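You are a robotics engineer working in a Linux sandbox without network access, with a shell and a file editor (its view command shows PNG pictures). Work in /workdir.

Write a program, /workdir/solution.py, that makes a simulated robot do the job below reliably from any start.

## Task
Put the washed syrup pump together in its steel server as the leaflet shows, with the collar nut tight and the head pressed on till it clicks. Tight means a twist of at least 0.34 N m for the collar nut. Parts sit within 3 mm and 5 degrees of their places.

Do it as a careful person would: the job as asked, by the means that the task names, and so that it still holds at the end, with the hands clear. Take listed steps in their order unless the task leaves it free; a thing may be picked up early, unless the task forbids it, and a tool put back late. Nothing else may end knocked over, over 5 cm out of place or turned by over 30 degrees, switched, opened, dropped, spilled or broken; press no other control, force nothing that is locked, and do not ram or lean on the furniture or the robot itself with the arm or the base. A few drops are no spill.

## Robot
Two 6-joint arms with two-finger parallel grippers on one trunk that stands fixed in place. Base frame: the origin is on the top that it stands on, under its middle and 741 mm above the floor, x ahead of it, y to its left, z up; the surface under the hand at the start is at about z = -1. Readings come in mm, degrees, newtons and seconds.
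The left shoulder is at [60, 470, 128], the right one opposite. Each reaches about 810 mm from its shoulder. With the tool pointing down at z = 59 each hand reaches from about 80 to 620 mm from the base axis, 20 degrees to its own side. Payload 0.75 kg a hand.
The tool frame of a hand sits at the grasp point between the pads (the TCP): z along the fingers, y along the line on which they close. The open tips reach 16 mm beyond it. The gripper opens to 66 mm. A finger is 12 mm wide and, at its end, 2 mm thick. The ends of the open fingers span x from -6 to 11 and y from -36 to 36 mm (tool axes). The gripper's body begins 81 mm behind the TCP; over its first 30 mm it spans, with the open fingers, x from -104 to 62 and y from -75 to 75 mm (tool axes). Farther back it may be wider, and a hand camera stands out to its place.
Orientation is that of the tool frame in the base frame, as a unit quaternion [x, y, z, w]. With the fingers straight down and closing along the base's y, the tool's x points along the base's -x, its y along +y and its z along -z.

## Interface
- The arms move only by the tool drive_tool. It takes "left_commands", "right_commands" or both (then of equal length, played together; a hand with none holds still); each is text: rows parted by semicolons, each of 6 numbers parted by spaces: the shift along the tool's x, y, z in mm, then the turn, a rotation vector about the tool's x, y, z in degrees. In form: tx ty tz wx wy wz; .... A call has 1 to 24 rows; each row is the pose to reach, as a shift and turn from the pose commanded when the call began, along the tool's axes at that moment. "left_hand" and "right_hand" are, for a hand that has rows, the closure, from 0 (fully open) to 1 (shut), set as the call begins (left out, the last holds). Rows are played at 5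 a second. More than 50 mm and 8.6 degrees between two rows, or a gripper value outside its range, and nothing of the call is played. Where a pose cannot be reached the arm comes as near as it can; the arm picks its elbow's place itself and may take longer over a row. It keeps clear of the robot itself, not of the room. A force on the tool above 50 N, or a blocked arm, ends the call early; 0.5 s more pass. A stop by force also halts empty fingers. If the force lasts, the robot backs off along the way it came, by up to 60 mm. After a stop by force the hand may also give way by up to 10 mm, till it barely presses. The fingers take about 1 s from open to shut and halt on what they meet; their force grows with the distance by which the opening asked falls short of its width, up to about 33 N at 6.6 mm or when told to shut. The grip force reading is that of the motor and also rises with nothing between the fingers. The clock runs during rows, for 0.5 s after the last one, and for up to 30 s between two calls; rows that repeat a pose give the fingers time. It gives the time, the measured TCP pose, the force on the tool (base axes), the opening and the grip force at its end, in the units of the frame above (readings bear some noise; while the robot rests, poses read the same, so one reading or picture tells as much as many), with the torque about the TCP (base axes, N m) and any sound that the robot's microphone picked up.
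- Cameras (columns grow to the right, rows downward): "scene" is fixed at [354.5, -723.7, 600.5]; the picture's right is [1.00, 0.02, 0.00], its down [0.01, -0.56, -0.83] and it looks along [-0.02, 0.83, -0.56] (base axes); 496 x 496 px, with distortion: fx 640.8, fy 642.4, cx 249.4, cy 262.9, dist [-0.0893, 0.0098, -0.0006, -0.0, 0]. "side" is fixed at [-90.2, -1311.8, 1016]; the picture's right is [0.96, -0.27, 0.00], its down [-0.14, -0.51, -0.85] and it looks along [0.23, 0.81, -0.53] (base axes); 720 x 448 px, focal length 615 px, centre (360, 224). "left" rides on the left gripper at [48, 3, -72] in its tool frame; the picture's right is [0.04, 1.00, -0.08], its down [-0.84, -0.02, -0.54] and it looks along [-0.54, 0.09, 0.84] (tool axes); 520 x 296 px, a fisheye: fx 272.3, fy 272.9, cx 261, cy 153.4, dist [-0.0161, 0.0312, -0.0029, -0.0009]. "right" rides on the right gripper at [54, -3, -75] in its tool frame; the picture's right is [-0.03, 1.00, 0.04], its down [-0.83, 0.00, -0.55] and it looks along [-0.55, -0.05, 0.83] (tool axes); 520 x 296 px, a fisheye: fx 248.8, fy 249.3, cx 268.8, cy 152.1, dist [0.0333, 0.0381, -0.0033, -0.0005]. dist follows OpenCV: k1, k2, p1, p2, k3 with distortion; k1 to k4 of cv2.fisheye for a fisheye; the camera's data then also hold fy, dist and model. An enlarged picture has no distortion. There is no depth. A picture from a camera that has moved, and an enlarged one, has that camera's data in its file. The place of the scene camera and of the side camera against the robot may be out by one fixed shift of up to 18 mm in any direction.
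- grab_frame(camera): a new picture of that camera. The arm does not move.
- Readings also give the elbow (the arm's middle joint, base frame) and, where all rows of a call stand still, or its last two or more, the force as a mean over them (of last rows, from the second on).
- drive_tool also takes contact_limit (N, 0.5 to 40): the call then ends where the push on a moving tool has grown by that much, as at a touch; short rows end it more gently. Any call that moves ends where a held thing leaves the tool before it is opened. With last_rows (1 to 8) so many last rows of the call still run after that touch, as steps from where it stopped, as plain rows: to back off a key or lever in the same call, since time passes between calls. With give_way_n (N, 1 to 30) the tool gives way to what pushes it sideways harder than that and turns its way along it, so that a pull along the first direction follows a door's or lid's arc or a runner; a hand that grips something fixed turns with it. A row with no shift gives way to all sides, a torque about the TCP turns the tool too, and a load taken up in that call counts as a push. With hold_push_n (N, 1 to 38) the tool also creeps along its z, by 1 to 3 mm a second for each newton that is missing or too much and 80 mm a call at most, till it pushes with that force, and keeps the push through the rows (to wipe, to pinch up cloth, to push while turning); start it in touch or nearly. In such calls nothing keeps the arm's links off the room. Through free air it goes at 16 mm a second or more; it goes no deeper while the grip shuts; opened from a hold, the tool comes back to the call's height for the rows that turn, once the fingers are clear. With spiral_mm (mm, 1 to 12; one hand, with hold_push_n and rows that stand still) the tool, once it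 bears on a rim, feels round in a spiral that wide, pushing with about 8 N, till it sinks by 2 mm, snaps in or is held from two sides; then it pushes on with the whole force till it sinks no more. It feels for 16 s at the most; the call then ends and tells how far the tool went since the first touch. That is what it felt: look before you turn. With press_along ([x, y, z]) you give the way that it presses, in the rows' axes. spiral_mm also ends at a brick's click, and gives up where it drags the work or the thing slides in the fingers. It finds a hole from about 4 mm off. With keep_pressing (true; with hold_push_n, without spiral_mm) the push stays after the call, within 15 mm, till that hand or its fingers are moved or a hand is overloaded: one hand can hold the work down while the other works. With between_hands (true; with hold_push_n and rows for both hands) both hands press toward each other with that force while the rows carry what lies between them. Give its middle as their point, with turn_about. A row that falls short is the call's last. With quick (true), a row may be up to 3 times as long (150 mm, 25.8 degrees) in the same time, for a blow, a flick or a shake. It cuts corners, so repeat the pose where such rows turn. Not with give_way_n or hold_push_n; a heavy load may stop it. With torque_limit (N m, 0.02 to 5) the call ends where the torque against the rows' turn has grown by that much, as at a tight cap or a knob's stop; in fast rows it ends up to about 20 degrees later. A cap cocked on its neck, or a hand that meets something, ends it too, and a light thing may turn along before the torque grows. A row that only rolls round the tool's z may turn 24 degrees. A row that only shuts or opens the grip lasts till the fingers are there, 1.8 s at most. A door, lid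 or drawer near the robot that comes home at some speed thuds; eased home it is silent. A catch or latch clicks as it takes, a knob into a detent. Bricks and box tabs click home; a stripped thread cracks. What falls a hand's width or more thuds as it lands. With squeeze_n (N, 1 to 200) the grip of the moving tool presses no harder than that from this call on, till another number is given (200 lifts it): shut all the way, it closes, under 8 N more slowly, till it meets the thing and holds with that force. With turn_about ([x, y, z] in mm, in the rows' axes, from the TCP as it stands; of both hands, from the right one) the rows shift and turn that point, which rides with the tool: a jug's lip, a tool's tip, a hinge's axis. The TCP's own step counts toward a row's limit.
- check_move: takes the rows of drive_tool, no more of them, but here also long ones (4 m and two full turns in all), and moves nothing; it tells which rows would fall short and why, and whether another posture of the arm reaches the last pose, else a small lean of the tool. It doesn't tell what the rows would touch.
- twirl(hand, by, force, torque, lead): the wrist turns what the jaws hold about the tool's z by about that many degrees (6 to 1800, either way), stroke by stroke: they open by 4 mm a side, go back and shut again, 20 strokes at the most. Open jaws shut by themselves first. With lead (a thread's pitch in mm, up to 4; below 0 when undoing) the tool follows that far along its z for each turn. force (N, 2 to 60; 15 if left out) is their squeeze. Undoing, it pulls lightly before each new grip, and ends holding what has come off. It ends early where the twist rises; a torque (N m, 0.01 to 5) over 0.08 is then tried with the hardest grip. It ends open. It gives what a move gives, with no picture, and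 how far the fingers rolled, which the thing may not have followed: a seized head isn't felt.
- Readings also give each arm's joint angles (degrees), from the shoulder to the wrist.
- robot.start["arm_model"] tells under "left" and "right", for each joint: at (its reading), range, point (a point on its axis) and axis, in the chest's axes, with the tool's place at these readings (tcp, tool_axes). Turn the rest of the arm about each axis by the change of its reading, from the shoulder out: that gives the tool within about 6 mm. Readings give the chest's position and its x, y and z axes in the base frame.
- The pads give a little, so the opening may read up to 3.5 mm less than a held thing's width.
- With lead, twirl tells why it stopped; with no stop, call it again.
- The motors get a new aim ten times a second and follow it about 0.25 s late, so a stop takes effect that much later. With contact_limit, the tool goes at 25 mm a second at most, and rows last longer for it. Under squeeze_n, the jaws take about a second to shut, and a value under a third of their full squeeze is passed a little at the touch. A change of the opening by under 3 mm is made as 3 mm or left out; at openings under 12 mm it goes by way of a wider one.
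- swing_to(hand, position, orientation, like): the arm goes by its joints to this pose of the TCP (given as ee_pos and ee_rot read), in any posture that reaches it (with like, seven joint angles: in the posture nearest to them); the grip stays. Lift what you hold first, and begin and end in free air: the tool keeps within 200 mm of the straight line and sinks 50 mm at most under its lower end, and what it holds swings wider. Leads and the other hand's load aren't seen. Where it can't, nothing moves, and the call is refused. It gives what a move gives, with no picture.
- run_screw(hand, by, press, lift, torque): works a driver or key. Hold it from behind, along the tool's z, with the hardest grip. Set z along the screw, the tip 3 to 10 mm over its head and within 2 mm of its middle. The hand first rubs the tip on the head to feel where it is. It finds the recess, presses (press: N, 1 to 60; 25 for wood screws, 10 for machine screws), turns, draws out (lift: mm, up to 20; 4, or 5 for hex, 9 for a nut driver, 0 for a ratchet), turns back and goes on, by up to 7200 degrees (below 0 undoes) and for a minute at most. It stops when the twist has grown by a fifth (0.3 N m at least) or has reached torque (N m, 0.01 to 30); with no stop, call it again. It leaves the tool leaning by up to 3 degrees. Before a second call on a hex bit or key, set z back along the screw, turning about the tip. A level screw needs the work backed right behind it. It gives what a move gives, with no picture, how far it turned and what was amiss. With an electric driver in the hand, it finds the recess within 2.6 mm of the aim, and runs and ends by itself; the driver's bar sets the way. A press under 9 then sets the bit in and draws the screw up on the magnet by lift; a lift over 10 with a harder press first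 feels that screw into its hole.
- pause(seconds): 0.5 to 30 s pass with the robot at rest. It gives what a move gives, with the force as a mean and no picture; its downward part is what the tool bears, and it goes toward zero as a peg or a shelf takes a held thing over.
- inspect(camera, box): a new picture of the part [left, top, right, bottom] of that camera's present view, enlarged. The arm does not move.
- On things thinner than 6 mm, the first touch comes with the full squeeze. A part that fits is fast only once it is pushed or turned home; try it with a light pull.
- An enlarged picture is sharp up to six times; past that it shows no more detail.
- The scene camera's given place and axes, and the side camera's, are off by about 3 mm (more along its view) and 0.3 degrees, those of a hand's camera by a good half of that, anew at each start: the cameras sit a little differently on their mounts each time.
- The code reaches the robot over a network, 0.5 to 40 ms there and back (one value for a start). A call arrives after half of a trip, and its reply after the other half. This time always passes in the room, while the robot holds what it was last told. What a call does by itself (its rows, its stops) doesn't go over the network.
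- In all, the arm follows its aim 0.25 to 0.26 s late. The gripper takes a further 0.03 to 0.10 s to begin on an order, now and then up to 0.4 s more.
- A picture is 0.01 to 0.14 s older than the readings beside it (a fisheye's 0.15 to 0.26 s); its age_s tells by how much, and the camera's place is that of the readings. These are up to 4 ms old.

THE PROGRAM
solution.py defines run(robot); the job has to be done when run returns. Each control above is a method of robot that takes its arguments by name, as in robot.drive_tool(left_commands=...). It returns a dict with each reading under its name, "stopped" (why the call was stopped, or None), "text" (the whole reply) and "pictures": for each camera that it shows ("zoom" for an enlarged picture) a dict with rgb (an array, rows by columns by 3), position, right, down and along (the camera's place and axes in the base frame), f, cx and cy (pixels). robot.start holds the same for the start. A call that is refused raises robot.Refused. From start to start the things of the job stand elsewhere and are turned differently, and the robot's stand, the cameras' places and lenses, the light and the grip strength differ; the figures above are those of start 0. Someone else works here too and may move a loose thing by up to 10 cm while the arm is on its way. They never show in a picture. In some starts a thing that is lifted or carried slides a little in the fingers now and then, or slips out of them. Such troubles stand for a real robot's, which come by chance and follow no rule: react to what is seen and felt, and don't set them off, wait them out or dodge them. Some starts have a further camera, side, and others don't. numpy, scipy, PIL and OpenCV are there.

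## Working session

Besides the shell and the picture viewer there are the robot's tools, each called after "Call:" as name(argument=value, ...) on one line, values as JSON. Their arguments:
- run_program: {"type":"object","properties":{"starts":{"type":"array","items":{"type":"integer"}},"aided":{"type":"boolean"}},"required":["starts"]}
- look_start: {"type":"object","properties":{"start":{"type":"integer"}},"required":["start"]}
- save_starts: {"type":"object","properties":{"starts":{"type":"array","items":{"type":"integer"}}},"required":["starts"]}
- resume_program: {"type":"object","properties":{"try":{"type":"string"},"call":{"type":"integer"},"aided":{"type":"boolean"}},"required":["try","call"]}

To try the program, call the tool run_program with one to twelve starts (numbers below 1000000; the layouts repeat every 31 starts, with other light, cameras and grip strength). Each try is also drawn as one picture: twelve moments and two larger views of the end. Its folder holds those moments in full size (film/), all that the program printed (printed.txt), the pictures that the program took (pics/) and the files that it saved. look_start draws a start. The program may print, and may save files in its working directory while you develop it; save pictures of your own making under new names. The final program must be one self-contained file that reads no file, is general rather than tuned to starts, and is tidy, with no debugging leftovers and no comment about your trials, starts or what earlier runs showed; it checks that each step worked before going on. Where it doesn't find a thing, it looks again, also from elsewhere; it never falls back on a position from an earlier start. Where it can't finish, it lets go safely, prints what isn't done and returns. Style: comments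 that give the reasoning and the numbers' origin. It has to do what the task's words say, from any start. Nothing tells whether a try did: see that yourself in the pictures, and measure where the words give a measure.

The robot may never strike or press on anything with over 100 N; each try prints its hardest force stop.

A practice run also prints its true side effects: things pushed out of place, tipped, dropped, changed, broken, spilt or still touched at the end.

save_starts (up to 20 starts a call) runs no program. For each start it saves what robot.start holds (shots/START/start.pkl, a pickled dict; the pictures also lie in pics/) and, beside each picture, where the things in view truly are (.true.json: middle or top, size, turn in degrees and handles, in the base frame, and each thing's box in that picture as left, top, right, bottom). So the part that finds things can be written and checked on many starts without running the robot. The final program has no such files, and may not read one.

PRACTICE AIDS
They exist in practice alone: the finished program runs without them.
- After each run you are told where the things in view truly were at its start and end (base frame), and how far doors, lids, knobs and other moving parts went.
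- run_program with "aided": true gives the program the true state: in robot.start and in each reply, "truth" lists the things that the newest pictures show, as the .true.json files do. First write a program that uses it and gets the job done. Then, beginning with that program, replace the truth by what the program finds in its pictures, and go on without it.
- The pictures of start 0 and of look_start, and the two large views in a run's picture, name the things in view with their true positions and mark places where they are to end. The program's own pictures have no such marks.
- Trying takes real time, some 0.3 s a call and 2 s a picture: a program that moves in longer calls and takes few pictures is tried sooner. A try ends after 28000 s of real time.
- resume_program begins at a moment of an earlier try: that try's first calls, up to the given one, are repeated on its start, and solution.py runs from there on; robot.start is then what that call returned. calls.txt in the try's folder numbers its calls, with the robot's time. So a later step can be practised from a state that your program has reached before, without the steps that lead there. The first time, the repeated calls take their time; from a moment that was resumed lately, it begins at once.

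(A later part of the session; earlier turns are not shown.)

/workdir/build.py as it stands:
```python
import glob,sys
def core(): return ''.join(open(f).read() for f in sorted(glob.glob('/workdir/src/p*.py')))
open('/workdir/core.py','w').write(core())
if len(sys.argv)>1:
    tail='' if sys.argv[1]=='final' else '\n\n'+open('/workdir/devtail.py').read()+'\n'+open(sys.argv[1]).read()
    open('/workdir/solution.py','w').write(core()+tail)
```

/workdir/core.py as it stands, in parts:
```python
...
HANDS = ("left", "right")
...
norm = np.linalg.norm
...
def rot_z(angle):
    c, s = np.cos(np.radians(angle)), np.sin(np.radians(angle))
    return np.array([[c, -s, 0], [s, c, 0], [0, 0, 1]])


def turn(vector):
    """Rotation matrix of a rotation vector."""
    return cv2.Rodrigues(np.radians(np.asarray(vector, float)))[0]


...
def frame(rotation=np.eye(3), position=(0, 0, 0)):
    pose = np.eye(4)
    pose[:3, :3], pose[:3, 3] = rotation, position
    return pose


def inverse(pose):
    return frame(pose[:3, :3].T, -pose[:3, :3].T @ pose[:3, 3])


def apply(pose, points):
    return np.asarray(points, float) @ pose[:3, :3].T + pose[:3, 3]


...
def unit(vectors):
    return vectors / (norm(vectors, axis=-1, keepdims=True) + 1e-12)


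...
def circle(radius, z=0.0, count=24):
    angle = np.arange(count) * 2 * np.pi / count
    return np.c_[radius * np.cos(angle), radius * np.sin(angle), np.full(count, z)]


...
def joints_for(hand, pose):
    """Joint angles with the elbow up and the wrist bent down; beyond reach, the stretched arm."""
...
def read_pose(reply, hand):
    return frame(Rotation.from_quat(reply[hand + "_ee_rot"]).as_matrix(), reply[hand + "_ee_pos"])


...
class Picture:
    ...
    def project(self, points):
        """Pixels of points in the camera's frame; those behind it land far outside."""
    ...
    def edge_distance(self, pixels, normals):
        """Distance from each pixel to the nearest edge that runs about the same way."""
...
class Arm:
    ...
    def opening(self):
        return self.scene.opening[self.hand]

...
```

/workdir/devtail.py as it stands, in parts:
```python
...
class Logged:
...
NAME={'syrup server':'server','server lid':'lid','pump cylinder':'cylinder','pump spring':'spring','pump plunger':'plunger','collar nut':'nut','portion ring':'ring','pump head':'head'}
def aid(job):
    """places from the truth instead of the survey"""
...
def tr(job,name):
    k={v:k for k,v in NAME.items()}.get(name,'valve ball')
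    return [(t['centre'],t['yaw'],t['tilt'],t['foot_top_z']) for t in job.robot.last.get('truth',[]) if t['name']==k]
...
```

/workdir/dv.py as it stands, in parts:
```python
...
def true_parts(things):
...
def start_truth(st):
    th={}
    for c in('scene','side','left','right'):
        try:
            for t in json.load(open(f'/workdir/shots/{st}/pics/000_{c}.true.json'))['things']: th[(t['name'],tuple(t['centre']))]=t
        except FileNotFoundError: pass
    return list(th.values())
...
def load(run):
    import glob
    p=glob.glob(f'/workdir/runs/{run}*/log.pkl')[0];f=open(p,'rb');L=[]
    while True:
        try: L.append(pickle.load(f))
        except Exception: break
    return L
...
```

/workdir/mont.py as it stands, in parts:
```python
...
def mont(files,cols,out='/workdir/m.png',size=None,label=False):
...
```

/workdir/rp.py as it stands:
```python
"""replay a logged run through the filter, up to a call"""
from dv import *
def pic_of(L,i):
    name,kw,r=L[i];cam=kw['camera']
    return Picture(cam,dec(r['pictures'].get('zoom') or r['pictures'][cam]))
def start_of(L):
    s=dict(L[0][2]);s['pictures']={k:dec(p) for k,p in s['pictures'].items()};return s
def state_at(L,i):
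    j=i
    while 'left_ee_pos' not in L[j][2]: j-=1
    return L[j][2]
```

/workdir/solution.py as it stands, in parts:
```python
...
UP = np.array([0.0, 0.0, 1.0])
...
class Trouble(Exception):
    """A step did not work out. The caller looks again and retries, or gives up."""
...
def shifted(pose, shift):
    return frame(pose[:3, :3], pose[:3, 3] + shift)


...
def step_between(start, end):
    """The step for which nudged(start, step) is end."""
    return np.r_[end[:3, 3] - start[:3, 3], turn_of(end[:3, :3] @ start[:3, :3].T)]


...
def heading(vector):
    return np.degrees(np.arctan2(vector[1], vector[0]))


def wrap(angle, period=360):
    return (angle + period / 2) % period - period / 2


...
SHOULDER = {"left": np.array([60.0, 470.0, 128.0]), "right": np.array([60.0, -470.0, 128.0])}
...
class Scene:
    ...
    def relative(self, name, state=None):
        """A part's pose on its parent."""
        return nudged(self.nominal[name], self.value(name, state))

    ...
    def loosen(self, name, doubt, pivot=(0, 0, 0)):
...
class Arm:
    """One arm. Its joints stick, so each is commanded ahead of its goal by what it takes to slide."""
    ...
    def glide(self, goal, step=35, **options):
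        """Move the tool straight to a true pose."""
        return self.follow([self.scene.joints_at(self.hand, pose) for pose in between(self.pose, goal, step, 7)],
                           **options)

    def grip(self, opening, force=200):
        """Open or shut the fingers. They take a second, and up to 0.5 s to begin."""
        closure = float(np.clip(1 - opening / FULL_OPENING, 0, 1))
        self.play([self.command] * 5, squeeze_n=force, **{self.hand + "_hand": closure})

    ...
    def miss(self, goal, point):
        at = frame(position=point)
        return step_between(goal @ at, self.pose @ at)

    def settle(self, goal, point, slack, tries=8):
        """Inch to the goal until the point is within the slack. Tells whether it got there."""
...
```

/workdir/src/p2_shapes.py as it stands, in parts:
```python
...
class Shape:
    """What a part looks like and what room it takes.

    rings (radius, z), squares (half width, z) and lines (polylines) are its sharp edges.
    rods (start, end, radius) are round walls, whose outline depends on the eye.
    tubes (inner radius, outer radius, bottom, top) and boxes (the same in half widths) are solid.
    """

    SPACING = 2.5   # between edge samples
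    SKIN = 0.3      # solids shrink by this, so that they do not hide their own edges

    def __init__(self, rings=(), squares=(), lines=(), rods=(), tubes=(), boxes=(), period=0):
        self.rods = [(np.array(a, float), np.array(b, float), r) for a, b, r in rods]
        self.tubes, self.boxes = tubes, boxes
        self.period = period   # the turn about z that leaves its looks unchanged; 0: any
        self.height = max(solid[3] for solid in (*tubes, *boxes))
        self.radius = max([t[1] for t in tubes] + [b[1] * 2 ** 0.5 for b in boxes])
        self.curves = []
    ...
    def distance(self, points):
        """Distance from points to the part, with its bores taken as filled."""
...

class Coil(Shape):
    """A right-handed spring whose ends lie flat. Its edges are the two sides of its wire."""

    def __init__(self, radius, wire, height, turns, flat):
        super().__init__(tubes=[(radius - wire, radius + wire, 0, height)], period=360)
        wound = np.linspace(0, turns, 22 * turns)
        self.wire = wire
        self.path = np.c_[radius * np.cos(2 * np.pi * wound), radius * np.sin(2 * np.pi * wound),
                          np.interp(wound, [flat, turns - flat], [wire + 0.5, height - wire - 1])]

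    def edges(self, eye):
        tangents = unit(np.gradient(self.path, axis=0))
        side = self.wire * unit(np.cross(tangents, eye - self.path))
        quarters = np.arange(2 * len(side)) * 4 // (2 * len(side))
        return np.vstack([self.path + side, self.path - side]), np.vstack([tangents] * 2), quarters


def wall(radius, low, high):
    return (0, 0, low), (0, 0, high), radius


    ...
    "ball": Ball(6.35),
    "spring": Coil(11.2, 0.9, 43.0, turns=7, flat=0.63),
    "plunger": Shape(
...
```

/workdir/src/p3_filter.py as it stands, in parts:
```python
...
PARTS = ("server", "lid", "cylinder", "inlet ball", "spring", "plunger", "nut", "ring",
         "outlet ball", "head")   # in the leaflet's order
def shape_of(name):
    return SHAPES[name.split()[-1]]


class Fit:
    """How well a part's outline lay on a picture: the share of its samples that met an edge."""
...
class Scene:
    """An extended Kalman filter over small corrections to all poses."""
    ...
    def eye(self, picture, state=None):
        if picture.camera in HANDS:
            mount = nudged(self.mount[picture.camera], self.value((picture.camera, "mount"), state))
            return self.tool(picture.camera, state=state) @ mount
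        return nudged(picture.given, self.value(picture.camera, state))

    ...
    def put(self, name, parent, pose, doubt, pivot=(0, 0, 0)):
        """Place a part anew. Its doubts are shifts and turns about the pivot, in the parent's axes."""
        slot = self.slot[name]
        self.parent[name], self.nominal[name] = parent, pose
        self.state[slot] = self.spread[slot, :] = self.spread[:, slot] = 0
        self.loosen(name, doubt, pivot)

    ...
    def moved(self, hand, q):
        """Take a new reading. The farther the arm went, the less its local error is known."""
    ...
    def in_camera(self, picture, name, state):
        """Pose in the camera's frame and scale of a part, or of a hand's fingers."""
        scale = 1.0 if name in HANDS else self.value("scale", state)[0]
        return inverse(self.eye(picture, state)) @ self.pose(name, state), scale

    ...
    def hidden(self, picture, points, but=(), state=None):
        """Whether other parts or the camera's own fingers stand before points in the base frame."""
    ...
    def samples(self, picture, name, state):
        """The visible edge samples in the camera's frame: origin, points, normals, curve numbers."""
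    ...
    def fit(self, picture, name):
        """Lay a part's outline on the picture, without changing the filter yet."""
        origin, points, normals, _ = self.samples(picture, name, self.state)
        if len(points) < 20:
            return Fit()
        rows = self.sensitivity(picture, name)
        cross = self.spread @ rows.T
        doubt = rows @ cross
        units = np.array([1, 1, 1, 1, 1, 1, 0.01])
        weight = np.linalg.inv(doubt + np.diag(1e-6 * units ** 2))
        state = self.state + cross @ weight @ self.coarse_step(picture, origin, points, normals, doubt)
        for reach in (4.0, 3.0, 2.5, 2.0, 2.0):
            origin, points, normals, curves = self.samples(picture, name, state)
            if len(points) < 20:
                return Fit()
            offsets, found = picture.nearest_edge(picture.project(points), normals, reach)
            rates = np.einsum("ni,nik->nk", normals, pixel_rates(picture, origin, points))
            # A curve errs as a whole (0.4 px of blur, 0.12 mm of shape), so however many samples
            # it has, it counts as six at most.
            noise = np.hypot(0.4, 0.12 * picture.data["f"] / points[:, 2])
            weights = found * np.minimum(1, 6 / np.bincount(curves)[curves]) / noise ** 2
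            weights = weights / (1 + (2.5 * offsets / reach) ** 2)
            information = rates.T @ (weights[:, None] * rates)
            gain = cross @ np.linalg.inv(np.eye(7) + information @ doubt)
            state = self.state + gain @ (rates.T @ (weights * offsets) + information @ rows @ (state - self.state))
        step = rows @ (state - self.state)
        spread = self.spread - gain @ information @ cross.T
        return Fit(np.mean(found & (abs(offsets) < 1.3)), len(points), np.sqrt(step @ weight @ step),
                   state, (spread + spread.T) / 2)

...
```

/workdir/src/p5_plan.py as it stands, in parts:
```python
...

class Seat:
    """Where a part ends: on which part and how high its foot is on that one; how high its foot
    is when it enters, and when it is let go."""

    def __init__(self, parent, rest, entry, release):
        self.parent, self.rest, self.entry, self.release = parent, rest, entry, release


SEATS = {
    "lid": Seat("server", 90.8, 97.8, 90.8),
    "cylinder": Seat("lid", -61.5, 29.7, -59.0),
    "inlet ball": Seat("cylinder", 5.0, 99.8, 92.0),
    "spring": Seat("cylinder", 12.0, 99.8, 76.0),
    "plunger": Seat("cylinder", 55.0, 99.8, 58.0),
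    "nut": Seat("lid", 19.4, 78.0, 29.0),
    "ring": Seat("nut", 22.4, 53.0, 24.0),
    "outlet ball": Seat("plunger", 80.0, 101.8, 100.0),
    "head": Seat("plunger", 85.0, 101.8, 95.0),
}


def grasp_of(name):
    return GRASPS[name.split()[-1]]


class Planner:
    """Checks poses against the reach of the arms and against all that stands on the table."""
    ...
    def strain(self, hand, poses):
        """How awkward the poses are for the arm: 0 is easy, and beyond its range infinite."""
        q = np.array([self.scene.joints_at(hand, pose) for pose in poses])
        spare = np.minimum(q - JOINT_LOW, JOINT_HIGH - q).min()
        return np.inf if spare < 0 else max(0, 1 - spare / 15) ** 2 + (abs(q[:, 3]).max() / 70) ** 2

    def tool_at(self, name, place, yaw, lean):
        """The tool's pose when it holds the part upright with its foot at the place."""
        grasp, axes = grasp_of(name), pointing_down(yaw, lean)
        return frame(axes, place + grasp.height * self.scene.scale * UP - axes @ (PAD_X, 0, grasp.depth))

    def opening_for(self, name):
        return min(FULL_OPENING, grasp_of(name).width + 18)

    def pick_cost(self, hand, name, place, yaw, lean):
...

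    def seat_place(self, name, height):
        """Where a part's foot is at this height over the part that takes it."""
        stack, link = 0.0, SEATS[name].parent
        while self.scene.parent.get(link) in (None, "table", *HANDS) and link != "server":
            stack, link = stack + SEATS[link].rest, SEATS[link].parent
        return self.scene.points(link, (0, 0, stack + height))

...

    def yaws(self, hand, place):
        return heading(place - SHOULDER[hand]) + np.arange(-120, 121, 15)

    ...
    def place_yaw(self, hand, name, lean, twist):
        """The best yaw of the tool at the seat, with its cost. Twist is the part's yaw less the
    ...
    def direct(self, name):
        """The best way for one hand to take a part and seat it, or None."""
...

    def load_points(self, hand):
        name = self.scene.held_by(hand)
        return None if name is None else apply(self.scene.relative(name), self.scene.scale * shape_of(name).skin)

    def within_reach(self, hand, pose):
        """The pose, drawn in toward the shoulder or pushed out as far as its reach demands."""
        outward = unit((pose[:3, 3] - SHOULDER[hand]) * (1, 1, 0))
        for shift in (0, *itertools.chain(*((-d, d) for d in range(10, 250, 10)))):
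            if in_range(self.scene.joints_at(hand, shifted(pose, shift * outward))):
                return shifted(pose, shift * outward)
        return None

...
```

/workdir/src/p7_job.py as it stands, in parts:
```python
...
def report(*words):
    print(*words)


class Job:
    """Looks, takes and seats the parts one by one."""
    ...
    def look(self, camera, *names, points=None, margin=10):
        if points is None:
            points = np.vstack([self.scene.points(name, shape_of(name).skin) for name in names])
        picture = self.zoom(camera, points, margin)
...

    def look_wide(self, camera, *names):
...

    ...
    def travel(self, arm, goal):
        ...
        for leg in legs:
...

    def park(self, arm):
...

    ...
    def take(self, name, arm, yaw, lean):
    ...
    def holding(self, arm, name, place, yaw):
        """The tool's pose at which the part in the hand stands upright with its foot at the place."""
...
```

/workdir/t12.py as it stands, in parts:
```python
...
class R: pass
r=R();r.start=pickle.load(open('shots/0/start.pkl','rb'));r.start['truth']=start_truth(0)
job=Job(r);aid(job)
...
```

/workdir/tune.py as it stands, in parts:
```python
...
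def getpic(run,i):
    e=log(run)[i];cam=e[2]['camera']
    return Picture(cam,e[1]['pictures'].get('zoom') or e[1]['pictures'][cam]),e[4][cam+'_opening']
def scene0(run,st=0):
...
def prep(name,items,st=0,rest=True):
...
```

View /workdir/m.png

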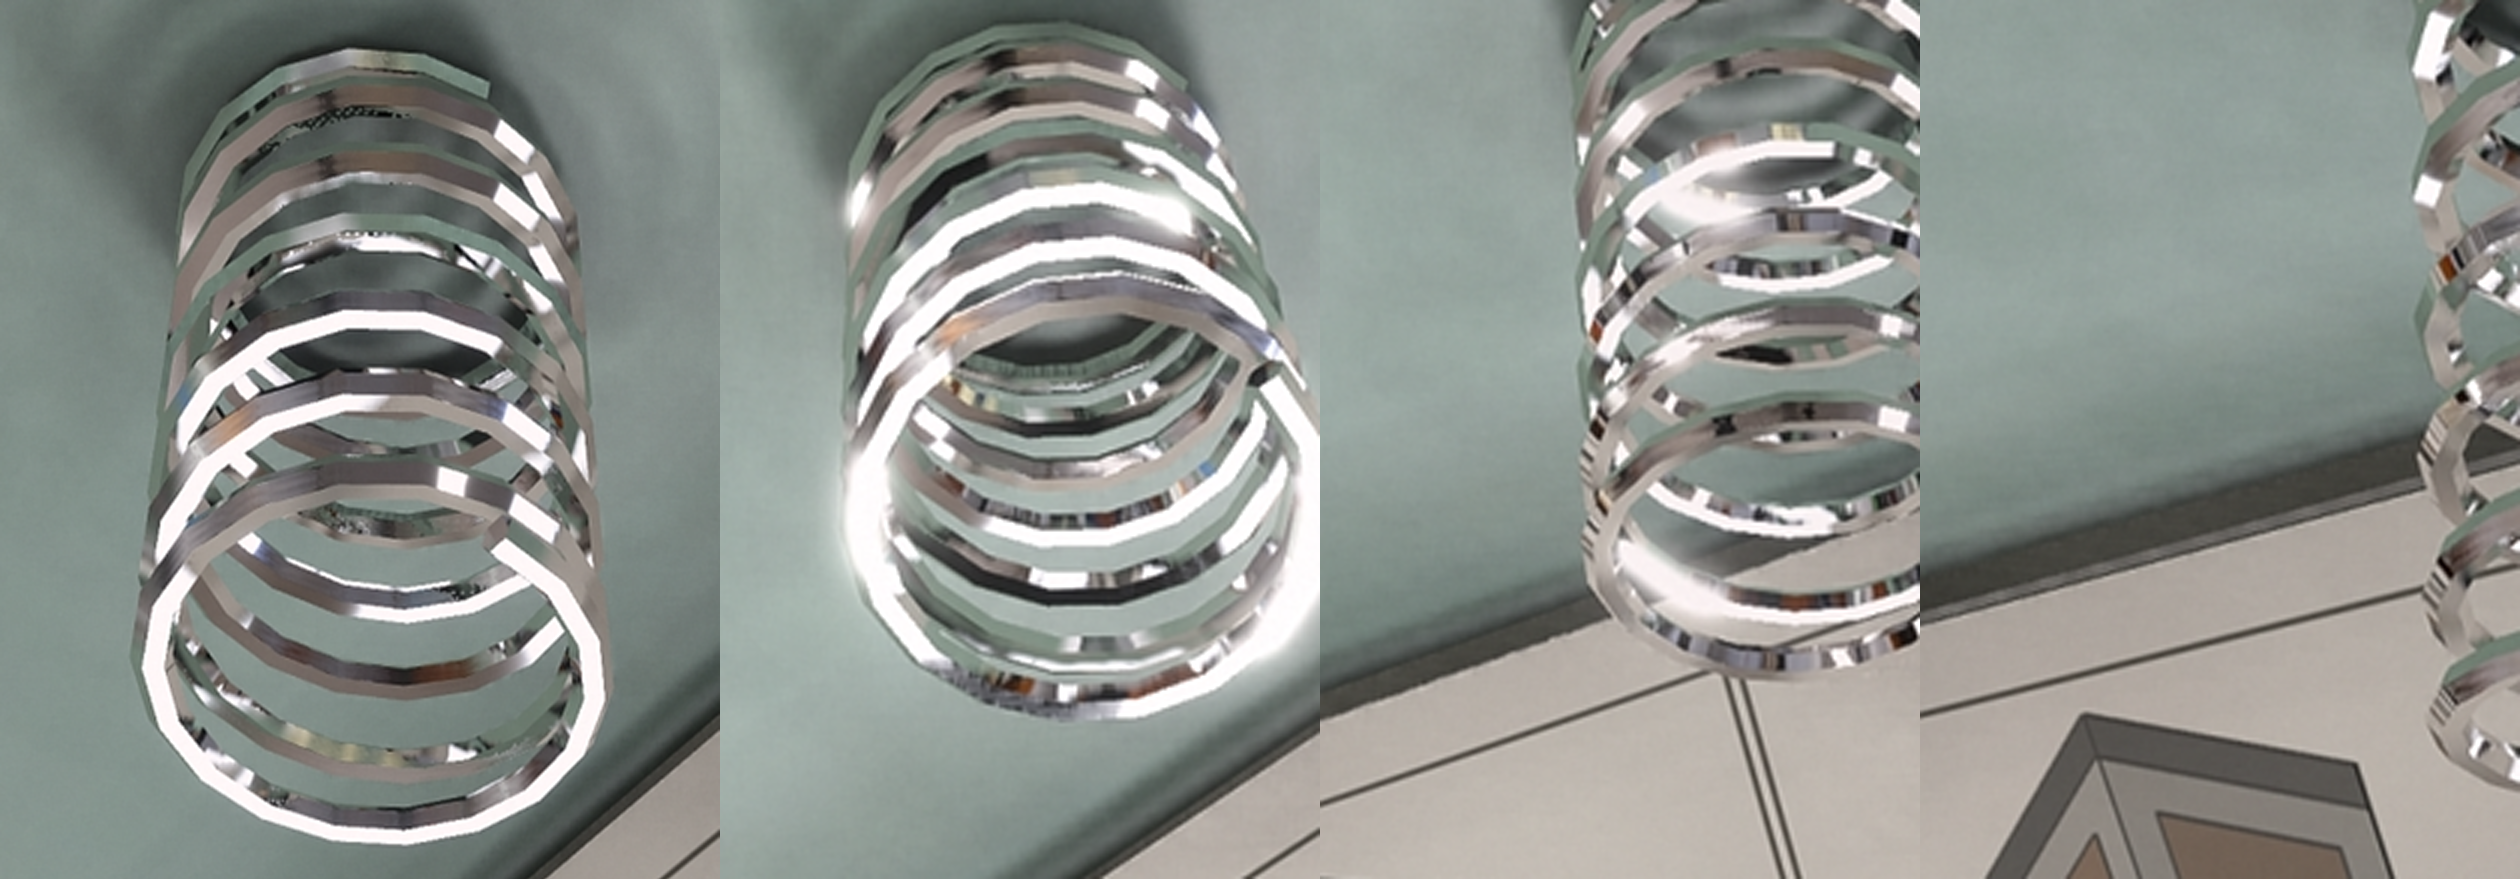

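```bash
cd /workdir && python3 - <<'E'
import re
s=open('src/p2_shapes.py').read()
a=s.index('class Coil');b=s.index('def wall(')
s=s[:a]+'''class Coil(Shape):
    """A right-handed spring whose ends lie flat. Its edges are the two sides of its wire."""

    ROUGH = 0.3   # the wire is faceted, and its underside mirrors the table

    def __init__(self, radius, wire, height, turns, flat):
        super().__init__(tubes=[(radius - wire, radius + wire, 0, height)], period=360)
        wound = (np.arange(16 * turns) + 0.5) / 16
        self.wire = wire
        self.path = np.c_[radius * np.cos(2 * np.pi * wound), radius * np.sin(2 * np.pi * wound),
                          np.interp(wound, [flat, turns - flat], [wire + 0.5, height - wire - 0.5])]

    def edges(self, eye):
        tangents = unit(np.gradient(self.path, axis=0))
        side = self.wire * unit(np.cross(tangents, eye - self.path))
        quarters = np.arange(2 * len(side)) * 4 // (2 * len(side))
        return np.vstack([self.path + side, self.path - side]), np.vstack([tangents] * 2), quarters


'''+s[b:]
s=s.replace('''    SKIN = 0.3 ''','''    ROUGH = 0.12    # how far the true edges may lie from these
    SKIN = 0.3 ''')
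open('src/p2_shapes.py','w').write(s)
s=open('src/p3_filter.py').read()
s=s.replace('''        for reach in (4.0, 3.0, 2.5, 2.0, 2.0):
            origin, points, normals, curves = self.samples(picture, name, state)
            if len(points) < 20:
                return Fit()
''','''        rough = (Shape if name in HANDS else shape_of(name)).ROUGH * picture.data["f"] / np.median(norm(points, axis=1))
        for reach in max(1.3, 1.3 * rough) * np.array([3.0, 2.3, 1.9, 1.55, 1.55]):
            origin, points, normals, curves = self.samples(picture, name, state)
            if len(points) < 20:
                return Fit()
''')
s=s.replace('''            # A curve errs as a whole (0.4 px of blur, 0.12 mm of shape), so however many samples
            # it has, it counts as six at most.
            noise = np.hypot(0.4, 0.12 * picture.data["f"] / points[:, 2])
            weights = found * np.minimum(1, 6 / np.bincount(curves)[curves]) / noise ** 2
''','''            # A curve errs as a whole (by its roughness and 0.4 px of blur), so however many
            # samples it has, it counts as six at most.
            weights = found * np.minimum(1, 6 / np.bincount(curves)[curves]) / (0.4 ** 2 + rough ** 2)
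''')
s=s.replace("np.mean(found & (abs(offsets) < 1.3))","np.mean(found & (abs(offsets) < reach / 1.55))")
open('src/p3_filter.py','w').write(s)
E
python3 build.py; cat > t16.py <<'E'
from tune import *
from rp import *
from scipy.optimize import minimize
L=load('013')
def item(name,i,xy):
    sc=Scene(start_of(L));sc.state[0]=1;sc.spread[0,0]=1e-6
    r=state_at(L,i);pic=pic_of(L,i);h=pic.camera
    sc.moved(h,joints_for(h,read_pose(r,h)));sc.opening[h]=r[h+'_opening']
    yaw=true_parts(start_truth(0))['spring'][2]
    sc.put(name,'table',frame(rot_z(yaw),(*xy,0)),[1,1,0,0,0,5])
    f=max((sc.fit(pic,name) for _ in range(8)),key=lambda f:f.share);print(name,i,f.share)
    sc.state=f.state
    T,s=sc.in_camera(pic,name,sc.state)
    return pic,T,lambda P:sc.hidden(pic,apply(sc.eye(pic),P),list(PARTS))
its=[item('spring',195,(514,163))]+prep('spring',[(A,99),(A,104),(B,59)])
def score(x,draw=False):
    sh=Coil(x[0],x[1],x[2],7,x[3]);tot=0;ims=[]
    for j,(pic,T,_) in enumerate(its):
        T=T@frame(turn(x[7+6*j:10+6*j]),x[4+6*j:7+6*j]);P,Tn,c=sh.edges(inverse(T)[:3,3]);P=apply(T,P);u=pic.project(P);N=pic.normals(P,Tn@T[:3,:3].T)
        d=pic.edge_distance(u,N);tot+=np.exp(-0.5*(d/1.5)**2).mean()
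        if draw:
            im=pic.rgb.copy()
            for a,o in zip(u,d<1.5): cv2.circle(im,tuple(int(v) for v in np.round(a*8)),11,(0,255,0) if o else (255,0,255),-1,cv2.LINE_AA,3)
            ims.append(im)
    return ims if draw else tot/len(its)
rng=np.random.default_rng(0);x=np.r_[11.1,0.85,42.5,0.5,np.zeros(24)];sg=np.r_[.1,.05,.4,.1,np.tile([.3,.3,.3,.6,.6,4],4)];best=score(x);print(best)
for it in range(9000):
    y=x.copy();k=rng.integers(5);sl=slice(0,4) if k==4 else slice(4+6*k,10+6*k);y[sl]+=sg[sl]*rng.standard_normal(len(y[sl]))*rng.choice([.2,.5,1,2])*(rng.random(len(y[sl]))<.6)
    s=score(y)
    if s>best:x,best=y,s
print(best,x[:4]);print(x[4:].reshape(4,6))
mont(score(x,True),4)
E
time python3 t16.py
```

```text
spring 195 0.7276785714285714
0.49852532
0.6661819 [11.28   0.988 42.957  0.648]
[[-0.593 -0.23  -0.815  0.2    0.039  3.987]
 [-0.092  1.106 -2.215  0.373 -0.378 -6.055]
 [-0.002  0.04  -0.469  1.214  0.085 -1.615]
 [ 0.222 -0.312  0.144 -0.416  0.074 -0.079]]
real	0m13.392s
user	0m13.125s
sys	0m0.357s
```

View /workdir/m.png

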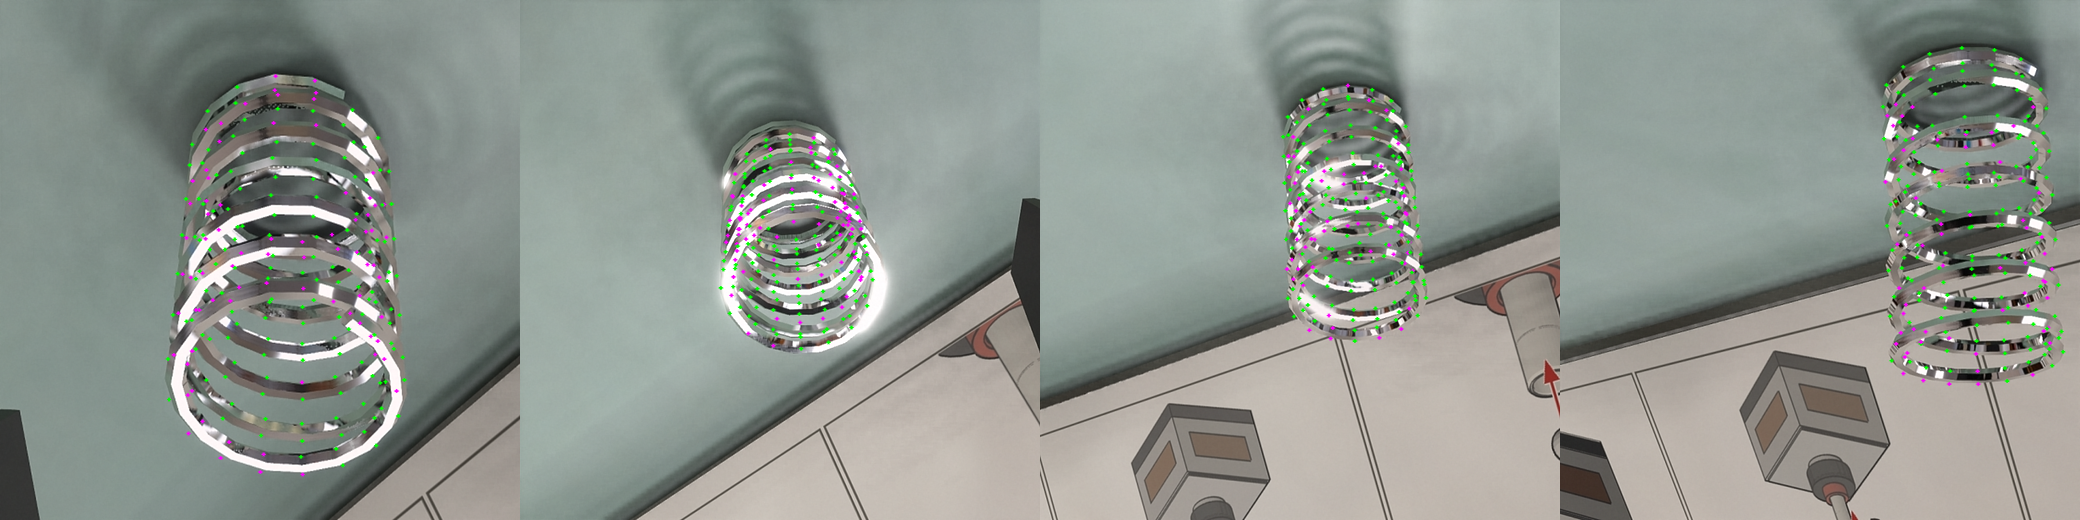

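```bash
cd /workdir && python3 - <<'E'
s=open('src/p2_shapes.py').read()
s=s.replace("Coil(11.2, 0.9, 43.0, turns=7, flat=0.63)","Coil(11.25, 0.95, 43.0, turns=7, flat=0.65)")
open('src/p2_shapes.py','w').write(s)
s=open('src/p5_plan.py').read()
a=s.index('class Seat:');b=s.index('def grasp_of')
s=s[:a]+'''class Seat:
    """Where a part goes. Its own height `lip` passes the top of the part `mouth`; it is let go
    with its foot at the height `release` on its parent, and comes to rest at `rest`."""

    def __init__(self, mouth, lip, parent, release, rest):
        self.mouth, self.lip, self.parent, self.release, self.rest = mouth, lip, parent, release, rest


SEATS = {
    "lid": Seat("server", 0, "server", 91.8, 90.8),
    "cylinder": Seat("lid", 0, "lid", -58.0, -61.5),
    "inlet ball": Seat("cylinder", 0, "cylinder", 94.0, 5.0),
    "spring": Seat("cylinder", 0, "cylinder", 76.0, 12.0),
    "plunger": Seat("cylinder", 0, "cylinder", 58.0, 55.0),
    "nut": Seat("plunger", 18, "lid", 30.0, 19.4),
    "ring": Seat("plunger", 0, "nut", 27.0, 22.4),
    "outlet ball": Seat("plunger", 0, "plunger", 101.0, 80.0),
    "head": Seat("plunger", 0, "plunger", 95.0, 85.0),
}


'''+s[b:]
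a=s.index('    def seat_place');b=s.index('    def yaws')
s=s[:a]+'''    def entry_place(self, name, above=0.0):
        """Where a part's foot is when it is about to enter."""
        seat = SEATS[name]
        return self.scene.points(seat.mouth, shape_of(seat.mouth).height * UP) + (above - seat.lip) * UP

    def release_place(self, name):
        return self.scene.points(SEATS[name].parent, SEATS[name].release * UP)

    def place_cost(self, hand, name, yaw, lean):
        places = self.entry_place(name, 14 + SEATS[name].lip), self.release_place(name)
        poses = [self.tool_at(name, place, yaw, lean) for place in places]
        cost = self.strain(hand, poses)
        if cost < np.inf:
            room = min(self.room(hand, pose, self.opening_for(name), PARTS) for pose in poses)
            cost += np.inf if room < 5 else 6 / (room - 1)
        return cost

'''+s[b:]
s=s.replace('''    def load_points(self, hand):''','''    def relay(self, name):
        """A way to bring a part to a free spot from where it can be seated: (hand, yaw, lean),
        the spot, and the tool's yaw there."""
        scene, shape = self.scene, shape_of(name)
        grips, pose = self.grips(name), scene.pose(name)
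        rim = circle(min(shape.radius, 75) if name != "head" else 60, 8, 16)
        spots = []
        for spot in itertools.product(range(130, 520, 25), range(-400, 401, 25), [scene.table]):
            gap = self.distance(np.vstack([rim + spot, spot]), (name,)).min()
            farthest = max(norm((spot - SHOULDER[hand])[:2]) for hand in HANDS)
            if gap > 12:
                spots.append((max(farthest, 530) / 60 + 40 / gap, spot))
        kept = scene.nominal[name]
        try:
            for _, spot in sorted(spots)[:40]:
                for hand in HANDS:
                    for _, _, yaw, lean in [way for way in grips if way[1] == hand][:12:2]:
                        cost, there = min((self.pick_cost(hand, name, spot, there, lean), there)
                                          for there in self.yaws(hand, spot)[4:-4])
                        scene.nominal[name] = frame(rot_z(there - yaw) @ pose[:3, :3], (*spot[:2], 0))
                        if cost < np.inf and self.direct(name):
                            return (hand, yaw, lean), np.array(spot), there
        finally:
            scene.nominal[name] = kept
        raise Trouble(f"no hand can bring the {name} to the server")

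    def load_points(self, hand):''')
open('src/p5_plan.py','w').write(s)
s=open('src/p7_job.py').read()
s+='''
    def lean_and_twist(self, arm, name):
        """The tool's lean when the held part is upright, and the part's yaw less the tool's."""
        axes = self.holding(arm, name, np.zeros(3), 0)[:3, :3]
        return np.degrees(np.arcsin(axes[0, 2])), heading(axes @ self.scene.relative(name)[:3, 0])

    def recheck_grip(self, arm, name):
        """A carried part may have slid: doubt its place in the fingers, and look."""
        middle = grasp_of(name).height * self.scene.scale * UP
        self.scene.loosen(name, [1.0, 0.1, 1.0, 0.7, 2.0, 1.0], middle)
        return self.look(arm.hand, name)[name]

    def let_go(self, arm, name):
        arm.grip(self.plan.opening_for(name))

    def set_down(self, name, arm, spot, yaw):
        scene = self.scene
        self.travel(arm, self.holding(arm, name, spot + 25 * UP, yaw))
        self.recheck_grip(arm, name)
        foot = scene.relative(name)[:3, 3]
        goal = self.holding(arm, name, np.r_[spot[:2], scene.table], yaw)
        arm.glide(shifted(goal, 5 * UP), step=10)
        arm.settle(shifted(goal, 2 * UP), foot, np.array([3, 3, 1, 1, 1, 4.0]))
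        arm.glide(goal, free=False)
        pose = scene.pose(name)
        self.let_go(arm, name)
        scene.put(name, "table", frame(rot_z(heading(pose[:, 0])), (*pose[:2, 3], 0)), [2, 2, 0, 0, 0, 3])
        arm.glide(shifted(arm.pose, -self.plan.BACK_OFF * arm.pose[:3, 2]), step=15)
        self.look(arm.hand, name)
        arm.glide(shifted(arm.pose, 40 * UP))

    def look_at_seat(self, camera, name):
        mouth = SEATS[name].mouth
        top = shape_of(mouth).height
        points = np.vstack([self.scene.points(name, shape_of(name).skin),
                            self.scene.points(mouth, shape_of(mouth).skin[shape_of(mouth).skin[:, 2] > top - 25])])
        return self.look(camera, name, mouth, points=points, margin=14)

    def seat(self, name, arm):
        scene, plan, seat = self.scene, self.plan, SEATS[name]
        cost, yaw = plan.place_yaw(arm.hand, name, *self.lean_and_twist(arm, name))

        def goal(place):
            square = wrap(heading(scene.pose("server")[:, 0]) - self.lean_and_twist(arm, name)[1] - yaw, 90)
            return self.holding(arm, name, place, yaw + square * (name in ("lid", "head")))

        def lip():
            return apply(scene.relative(name), seat.lip * UP)

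        ahead = rot_z(yaw)[:, 0]
        aside = {"lid": 0, "nut": 40, "head": 35, "ring": 25}.get(name, 12)
        hover = goal(plan.entry_place(name, 16 + seat.lip))
        self.travel(arm, plan.within_reach(arm.hand, shifted(hover, aside * ahead)))
        self.recheck_grip(arm, name)
        self.look_wide(arm.hand, seat.mouth)
        self.look_at_seat(arm.hand, name)
        arm.glide(goal(plan.entry_place(name, 12 + seat.lip)), step=15)
        arm.glide(goal(plan.entry_place(name, 5)), step=10)
        slack = np.array([0.5, 0.5, 1.5, 1, 1, 1 if name in ("lid", "head") else 5])
        for _ in range(2):
            self.look_at_seat(arm.hand, name)
            self.look_at_seat("scene", name)
            arm.settle(goal(plan.entry_place(name, 3)), lip(), slack)
        report(name, "above", arm.miss(goal(plan.entry_place(name, 3)), lip()))
        depth = (plan.entry_place(name) - plan.release_place(name))[2]
        for down in sorted({*np.arange(5, depth - 3, 20), depth}):
            place = plan.entry_place(name) + down / depth * (plan.release_place(name) - plan.entry_place(name))
            stopped = arm.glide(goal(place), step=6, free=False, contact_limit=7)
            report(name, "down", round(down), arm.miss(goal(place), lip()), arm.reply[arm.hand + "_force"], stopped and stopped[:40])
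            if stopped:
                break
        self.look_at_seat(arm.hand, name)

    def release(self, name, arm):
        scene, seat = self.scene, SEATS[name]
        yaw = heading((inverse(scene.pose(seat.parent)) @ scene.pose(name))[:, 0])
        self.let_go(arm, name)
        scene.put(name, seat.parent, frame(rot_z(yaw), seat.rest * UP), [0.5, 0.5, 3, 1.5, 1.5, 2])
        arm.glide(shifted(arm.pose, 30 * UP), step=12)
        arm.glide(shifted(arm.pose, -25 * arm.pose[:3, 2]), step=20)
        self.look_wide(arm.hand, name)
        self.look(arm.hand, name)
        report(name, "rests", step_between(scene.nominal[name], scene.relative(name)))

    def fetch(self, name):
        """Get a part into a hand that can seat it."""
        way = self.plan.direct(name)
        if way is None:
            way, spot, yaw = self.plan.relay(name)
            report(name, "relay", way, spot, yaw)
            self.make_room(way[0])
            self.take(name, self.arms[way[0]], *way[1:])
            self.set_down(name, self.arms[way[0]], spot, yaw)
            way = self.plan.direct(name)
        report(name, "way", way)
        self.make_room(way[0])
        self.take(name, self.arms[way[0]], *way[1:])
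        return self.arms[way[0]]

    def make_room(self, hand):
        other = self.arms[HANDS[hand == "left"]]
        if abs(other.pose[1, 3]) < 540:
            self.park(other)
'''
open('src/p7_job.py','w').write(s)
E
cat >> devtail.py <<'E'
def save(job,tag):
    """checkpoint for resume_program"""
    arms={h:{k:v for k,v in a.__dict__.items() if k not in('robot','scene','reply')} for h,a in job.arms.items()}
    rest={k:v for k,v in job.__dict__.items() if k not in('robot','scene','arms','plan')}
    plan={k:v for k,v in job.plan.__dict__.items() if k not in('scene',)}
    def flat(o):
        if isinstance(o,(Wedge,Post,Picture)): return ('@',type(o).__name__,{k:flat(v) for k,v in o.__dict__.items()})
        if isinstance(o,list): return [flat(x) for x in o]
        if isinstance(o,dict): return {k:flat(v) for k,v in o.items()}
        return o
    pickle.dump(flat(dict(scene=job.scene.__dict__,arms=arms,rest=rest,plan=plan)),open(f'ck_{tag}.pkl','wb'))
    print('CK',tag,'call',job.robot.n)
def restore(robot,path):
    def un(o):
        if isinstance(o,tuple) and len(o)==3 and isinstance(o[0],str) and o[0]=='@':
            x=globals()[o[1]].__new__(globals()[o[1]]);x.__dict__.update(un(o[2]));return x
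        if isinstance(o,list): return [un(x) for x in o]
        if isinstance(o,dict): return {k:un(v) for k,v in o.items()}
        return o
    import glob
    d=un(pickle.load(open(glob.glob('/workdir/runs/'+path)[0],'rb')))
    job=Job.__new__(Job);job.robot=Logged(robot);job.scene=Scene.__new__(Scene);job.scene.__dict__.update(d['scene'])
    job.arms={}
    for h,v in d['arms'].items():
        a=Arm.__new__(Arm);a.__dict__.update(v,robot=job.robot,scene=job.scene,reply=robot.start);job.arms[h]=a
    job.plan=Planner(job.scene);job.plan.__dict__.update(d['plan']);job.__dict__.update(d['rest'])
    return job
E
cat > e4.py <<'E'
def run(robot):
    job=Job(Logged(robot));aid(job);sc=job.scene
    for name in PARTS[1:7]:
        a=job.fetch(name);job.seat(name,a)
        if name=='nut': save(job,'nut');break
        job.release(name,a);print('TRUE',tr(job,name),tr(job,'server'));save(job,name.replace(' ',''))
E
python3 build.py e4.py; cat > t17.py <<'E'
from dv import *
import solution as S
s=pickle.load(open('shots/0/start.pkl','rb'));s['truth']=start_truth(0)
class R: start=s
job=S.Job(R);S.aid(job);sc=job.scene
for name in PARTS[1:]:
    t=time.time();w=job.plan.direct(name);print(name,w,round(time.time()-t,1))
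    if w is None: t=time.time();print(job.plan.relay(name),round(time.time()-t,1))
    st=S.SEATS[name];sc.put(name,st.parent,frame(position=st.rest*UP),[0]*6)
E
python3 t17.py
```

```text
lid None 2.5
(('left', np.float64(-39.121152336356566), 10), array([130., 175.,  -4.]), np.float64(-76.65127288671262)) 4.7
cylinder ('right', np.float64(51.26349061433454), 15) 2.0
inlet ball ('right', np.float64(24.908904791594324), 20) 2.5
spring None 1.6
(('left', np.float64(-49.067008005576916), 20), array([130., -50.,  -4.]), np.float64(-142.33319573818585)) 6.1
plunger ('right', np.float64(64.8721758192439), 20) 2.3
nut ('right', np.float64(39.03818989633935), 0) 2.6
ring ('right', np.float64(49.4501724684944), 5) 3.2
outlet ball ('right', np.float64(70.77481467464881), 0) 4.9
head ('right', np.float64(32.48775078444962), 10) 1.7
```

```bash
cd /workdir && python3 build.py e4.py && tail -8 solution.py
```

```text
    return job

def run(robot):
    job=Job(Logged(robot));aid(job);sc=job.scene
    for name in PARTS[1:7]:
        a=job.fetch(name);job.seat(name,a)
        if name=='nut': save(job,'nut');break
        job.release(name,a);print('TRUE',tr(job,name),tr(job,'server'));save(job,name.replace(' ',''))
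```

Call:
run_program(starts=[0], aided=true)

```text
start 0: the program crashed; ended at 22 s after 9 calls; force stops 0; side effects: none; picture: runs/014_start0/film.png
truly, at the start (base frame, mm): syrup server middle [210.0, -220.0, 48.0], turned 171.0 degrees; server lid middle [376.0, 213.0, 14.0], turned 129.0 degrees; pump cylinder middle [425.0, -15.0, 49.0], turned 98.0 degrees; valve ball middle [278.0, 126.0, 6.0], turned 143.0 degrees; pump spring middle [514.0, 163.0, 21.0], turned 98.0 degrees; pump plunger middle [325.0, 95.0, 50.0], turned 1.0 degrees; portion ring middle [374.0, -103.0, 6.0], turned -32.0 degrees; valve ball middle [211.0, -37.0, 6.0], turned 92.0 degrees; collar nut middle [409.0, -187.0, 10.0], turned -19.0 degrees; pump head middle [151.0, 29.0, 14.0], turned -66.0 degrees; ball rest middle [291.0, -3.0, 3.0], turned -94.0 degrees; leaflet middle [652.0, 49.0, 123.0], turned -87.0 degrees; scrap tray middle [334.0, -402.0, 9.0], turned -107.0 degrees; letter tile middle [293.0, 342.0, 6.0], turned -58.0 degrees; letter tile middle [206.0, 345.0, 6.0], turned -100.0 degrees; letter tile middle [385.0, 403.0, 6.0], turned 25.0 degrees
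truly, at the end (base frame, mm): syrup server middle [210.0, -220.0, 48.0], turned 171.0 degrees; server lid middle [309.0, 237.0, 14.0], turned 125.0 degrees; pump cylinder middle [425.0, -15.0, 49.0], turned 98.0 degrees; valve ball middle [278.0, 126.0, 6.0], turned 143.0 degrees; pump spring middle [514.0, 163.0, 21.0], turned 98.0 degrees; pump plunger middle [325.0, 95.0, 50.0], turned 1.0 degrees; portion ring middle [374.0, -103.0, 6.0], turned -32.0 degrees; valve ball middle [211.0, -37.0, 6.0], turned 92.0 degrees; collar nut middle [409.0, -187.0, 10.0], turned -19.0 degrees; pump head middle [151.0, 29.0, 14.0], turned -66.0 degrees; letter tile middle [293.0, 342.0, 6.0], turned -58.0 degrees; letter tile middle [385.0, 403.0, 6.0], turned 25.0 degrees; letter tile middle [505.0, 380.0, 6.0], turned -75.0 degrees; letter tile middle [206.0, 345.0, 6.0], turned -100.0 degrees; ball rest middle [291.0, -3.0, 3.0], turned -94.0 degrees; letter tile middle [222.0, 407.0, 6.0], turned -1.0 degrees
lid relay ('left', np.float64(-39.121152336356566), 10) [130. 175.  -4.] -76.65127288671262
  #7 l lid:66/2.1 plu:82/0.3 cyl:81/2.2 spr:53/0.4 inl:84/0.7
  #9 l lid:0/0.0! spr:60/0.6
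Traceback (most recent call last):
  File "solution.py", line 1445, in run
    a=job.fetch(name);job.seat(name,a)
  File "solution.py", line 1345, in fetch
    self.take(name, self.arms[way[0]], *way[1:])
    ~~~~~~~~~^^^^^^^^^^^^^^^^^^^^^^^^^^^^^^^^^^^
  File "solution.py", line 1229, in take
    raise Trouble(f"the {name} is not where it was")
<run_path>.Trouble: the lid is not where it was
```

```bash
cd /workdir && python3 - <<'E'
s=open('devtail.py').read()
s+='''
def refind(job):
    sc=job.scene
    for cam in ('scene',):
        job.robot.grab_frame(camera=cam)
        for t in job.robot.last['truth']:
            n=NAME.get(t['name']);c=np.array(t['centre'],float);yaw=t['yaw']
            if t['name']=='valve ball':
                bs=[b for b in('inlet ball','outlet ball') if sc.parent.get(b)=='table']
                n=min(bs,key=lambda b:norm(sc.pose(b)[:2,3]-c[:2])) if bs and c[2]<12 else None
            if n=='head': c=c+rot_z(yaw)@[0,24*sc.scale,0];yaw-=90
            if n and sc.parent.get(n)=='table' and norm(sc.pose(n)[:2,3]-c[:2])>8:
                print('REFOUND',n,c);sc.put(n,'table',frame(rot_z(yaw),(c[0],c[1],0)),[3,3,0,0,0,2])
def fetch(job,name):
    for _ in range(3):
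        try: return job.fetch(name)
        except Trouble as e:
            print('TROUBLE',e)
            for a in job.arms.values():
                if a.pose[2,3]<150: a.grip(66);a.glide(job.plan.within_reach(a.hand,shifted(a.pose,90*UP)))
            refind(job)
'''
open('devtail.py','w').write(s)
E
sed -i 's/job.fetch(name)/fetch(job,name)/' e4.py; python3 build.py e4.py
```

```text
(no output)
```

Call:
run_program(starts=[0], aided=true)

```text
start 0: the program crashed; ended at 79 s after 43 calls; force stops 0; side effects: none; picture: runs/015_start0/film.png
truly, at the start (base frame, mm): syrup server middle [210.0, -220.0, 48.0], turned 171.0 degrees; server lid middle [376.0, 213.0, 14.0], turned 129.0 degrees; pump cylinder middle [425.0, -15.0, 49.0], turned 98.0 degrees; valve ball middle [278.0, 126.0, 6.0], turned 143.0 degrees; pump spring middle [514.0, 163.0, 21.0], turned 98.0 degrees; pump plunger middle [325.0, 95.0, 50.0], turned 1.0 degrees; portion ring middle [374.0, -103.0, 6.0], turned -32.0 degrees; valve ball middle [211.0, -37.0, 6.0], turned 92.0 degrees; collar nut middle [409.0, -187.0, 10.0], turned -19.0 degrees; pump head middle [151.0, 29.0, 14.0], turned -66.0 degrees; ball rest middle [291.0, -3.0, 3.0], turned -94.0 degrees; leaflet middle [652.0, 49.0, 123.0], turned -87.0 degrees; scrap tray middle [334.0, -402.0, 9.0], turned -107.0 degrees; letter tile middle [293.0, 342.0, 6.0], turned -58.0 degrees; letter tile middle [206.0, 345.0, 6.0], turned -100.0 degrees; letter tile middle [385.0, 403.0, 6.0], turned 25.0 degrees
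truly, at the end (base frame, mm): syrup server middle [210.0, -220.0, 48.0], turned 171.0 degrees; server lid middle [131.0, 174.0, 14.0], turned 107.0 degrees; pump cylinder middle [425.0, -15.0, 49.0], turned 98.0 degrees; valve ball middle [278.0, 126.0, 6.0], turned 143.0 degrees; pump spring middle [514.0, 163.0, 21.0], turned 98.0 degrees; pump plunger middle [325.0, 95.0, 50.0], turned 1.0 degrees; portion ring middle [374.0, -103.0, 6.0], turned -32.0 degrees; valve ball middle [211.0, -37.0, 6.0], turned 92.0 degrees; collar nut middle [409.0, -187.0, 10.0], turned -19.0 degrees; pump head middle [151.0, 29.0, 14.0], turned -66.0 degrees; letter tile middle [204.0, 481.0, 6.0], turned -95.0 degrees; letter tile middle [342.0, 465.0, 6.0], turned -128.0 degrees; letter board middle [338.0, 704.0, 8.0], turned -87.0 degrees; letter tile middle [416.0, 483.0, 6.0], turned -83.0 degrees; letter tile middle [222.0, 407.0, 6.0], turned -1.0 degrees; scrap tray middle [334.0, -402.0, 9.0], turned -107.0 degrees
lid relay ('left', np.float64(-39.121152336356566), 10) [130. 175.  -4.] -76.65127288671262
  #7 l lid:67/2.1 plu:81/0.4 cyl:75/2.7 spr:54/0.5 inl:81/1.1
  #9 l lid:0/0.0! spr:58/0.8
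TROUBLE the lid is not where it was
REFOUND lid [327. 246.  14.]
lid relay ('left', np.float64(-39.99501272948712), 10) [130.   175.    -3.45] -61.65127288671262
  #16 l lid:73/1.1 cyl:72/0.8 spr:49/0.6 inl:66/0.3
  #18 l lid:86/1.6 spr:68/1.1
lid gripped 42.2 32.7 [-0.45 -1.1  -0.37  0.38  0.45  0.43]
  #24 l lid:81/0.6 spr:57/0.6
  #28 l lid:82/0.2 hea:94/1.5 nut:83/1.2 rin:82/0.7 ser:88/1.0 out:63/0.3
  #35 l lid:89/1.0 hea:94/1.0
lid way ('right', np.float64(83.74249201727335), 20)
TROUBLE no clear way for the right hand
lid way ('right', np.float64(83.74249201727335), 20)
TROUBLE no clear way for the right hand
Traceback (most recent call last):
  File "solution.py", line 1466, in run
    a=fetch(job,name);job.seat(name,a)
                      ~~~~~~~~^^^^^^^^
  File "solution.py", line 1294, in seat
    cost, yaw = plan.place_yaw(arm.hand, name, *self.lean_and_twist(arm, name))
                               ^^^^^^^^
AttributeError: 'NoneType' object has no attribute 'hand'
```

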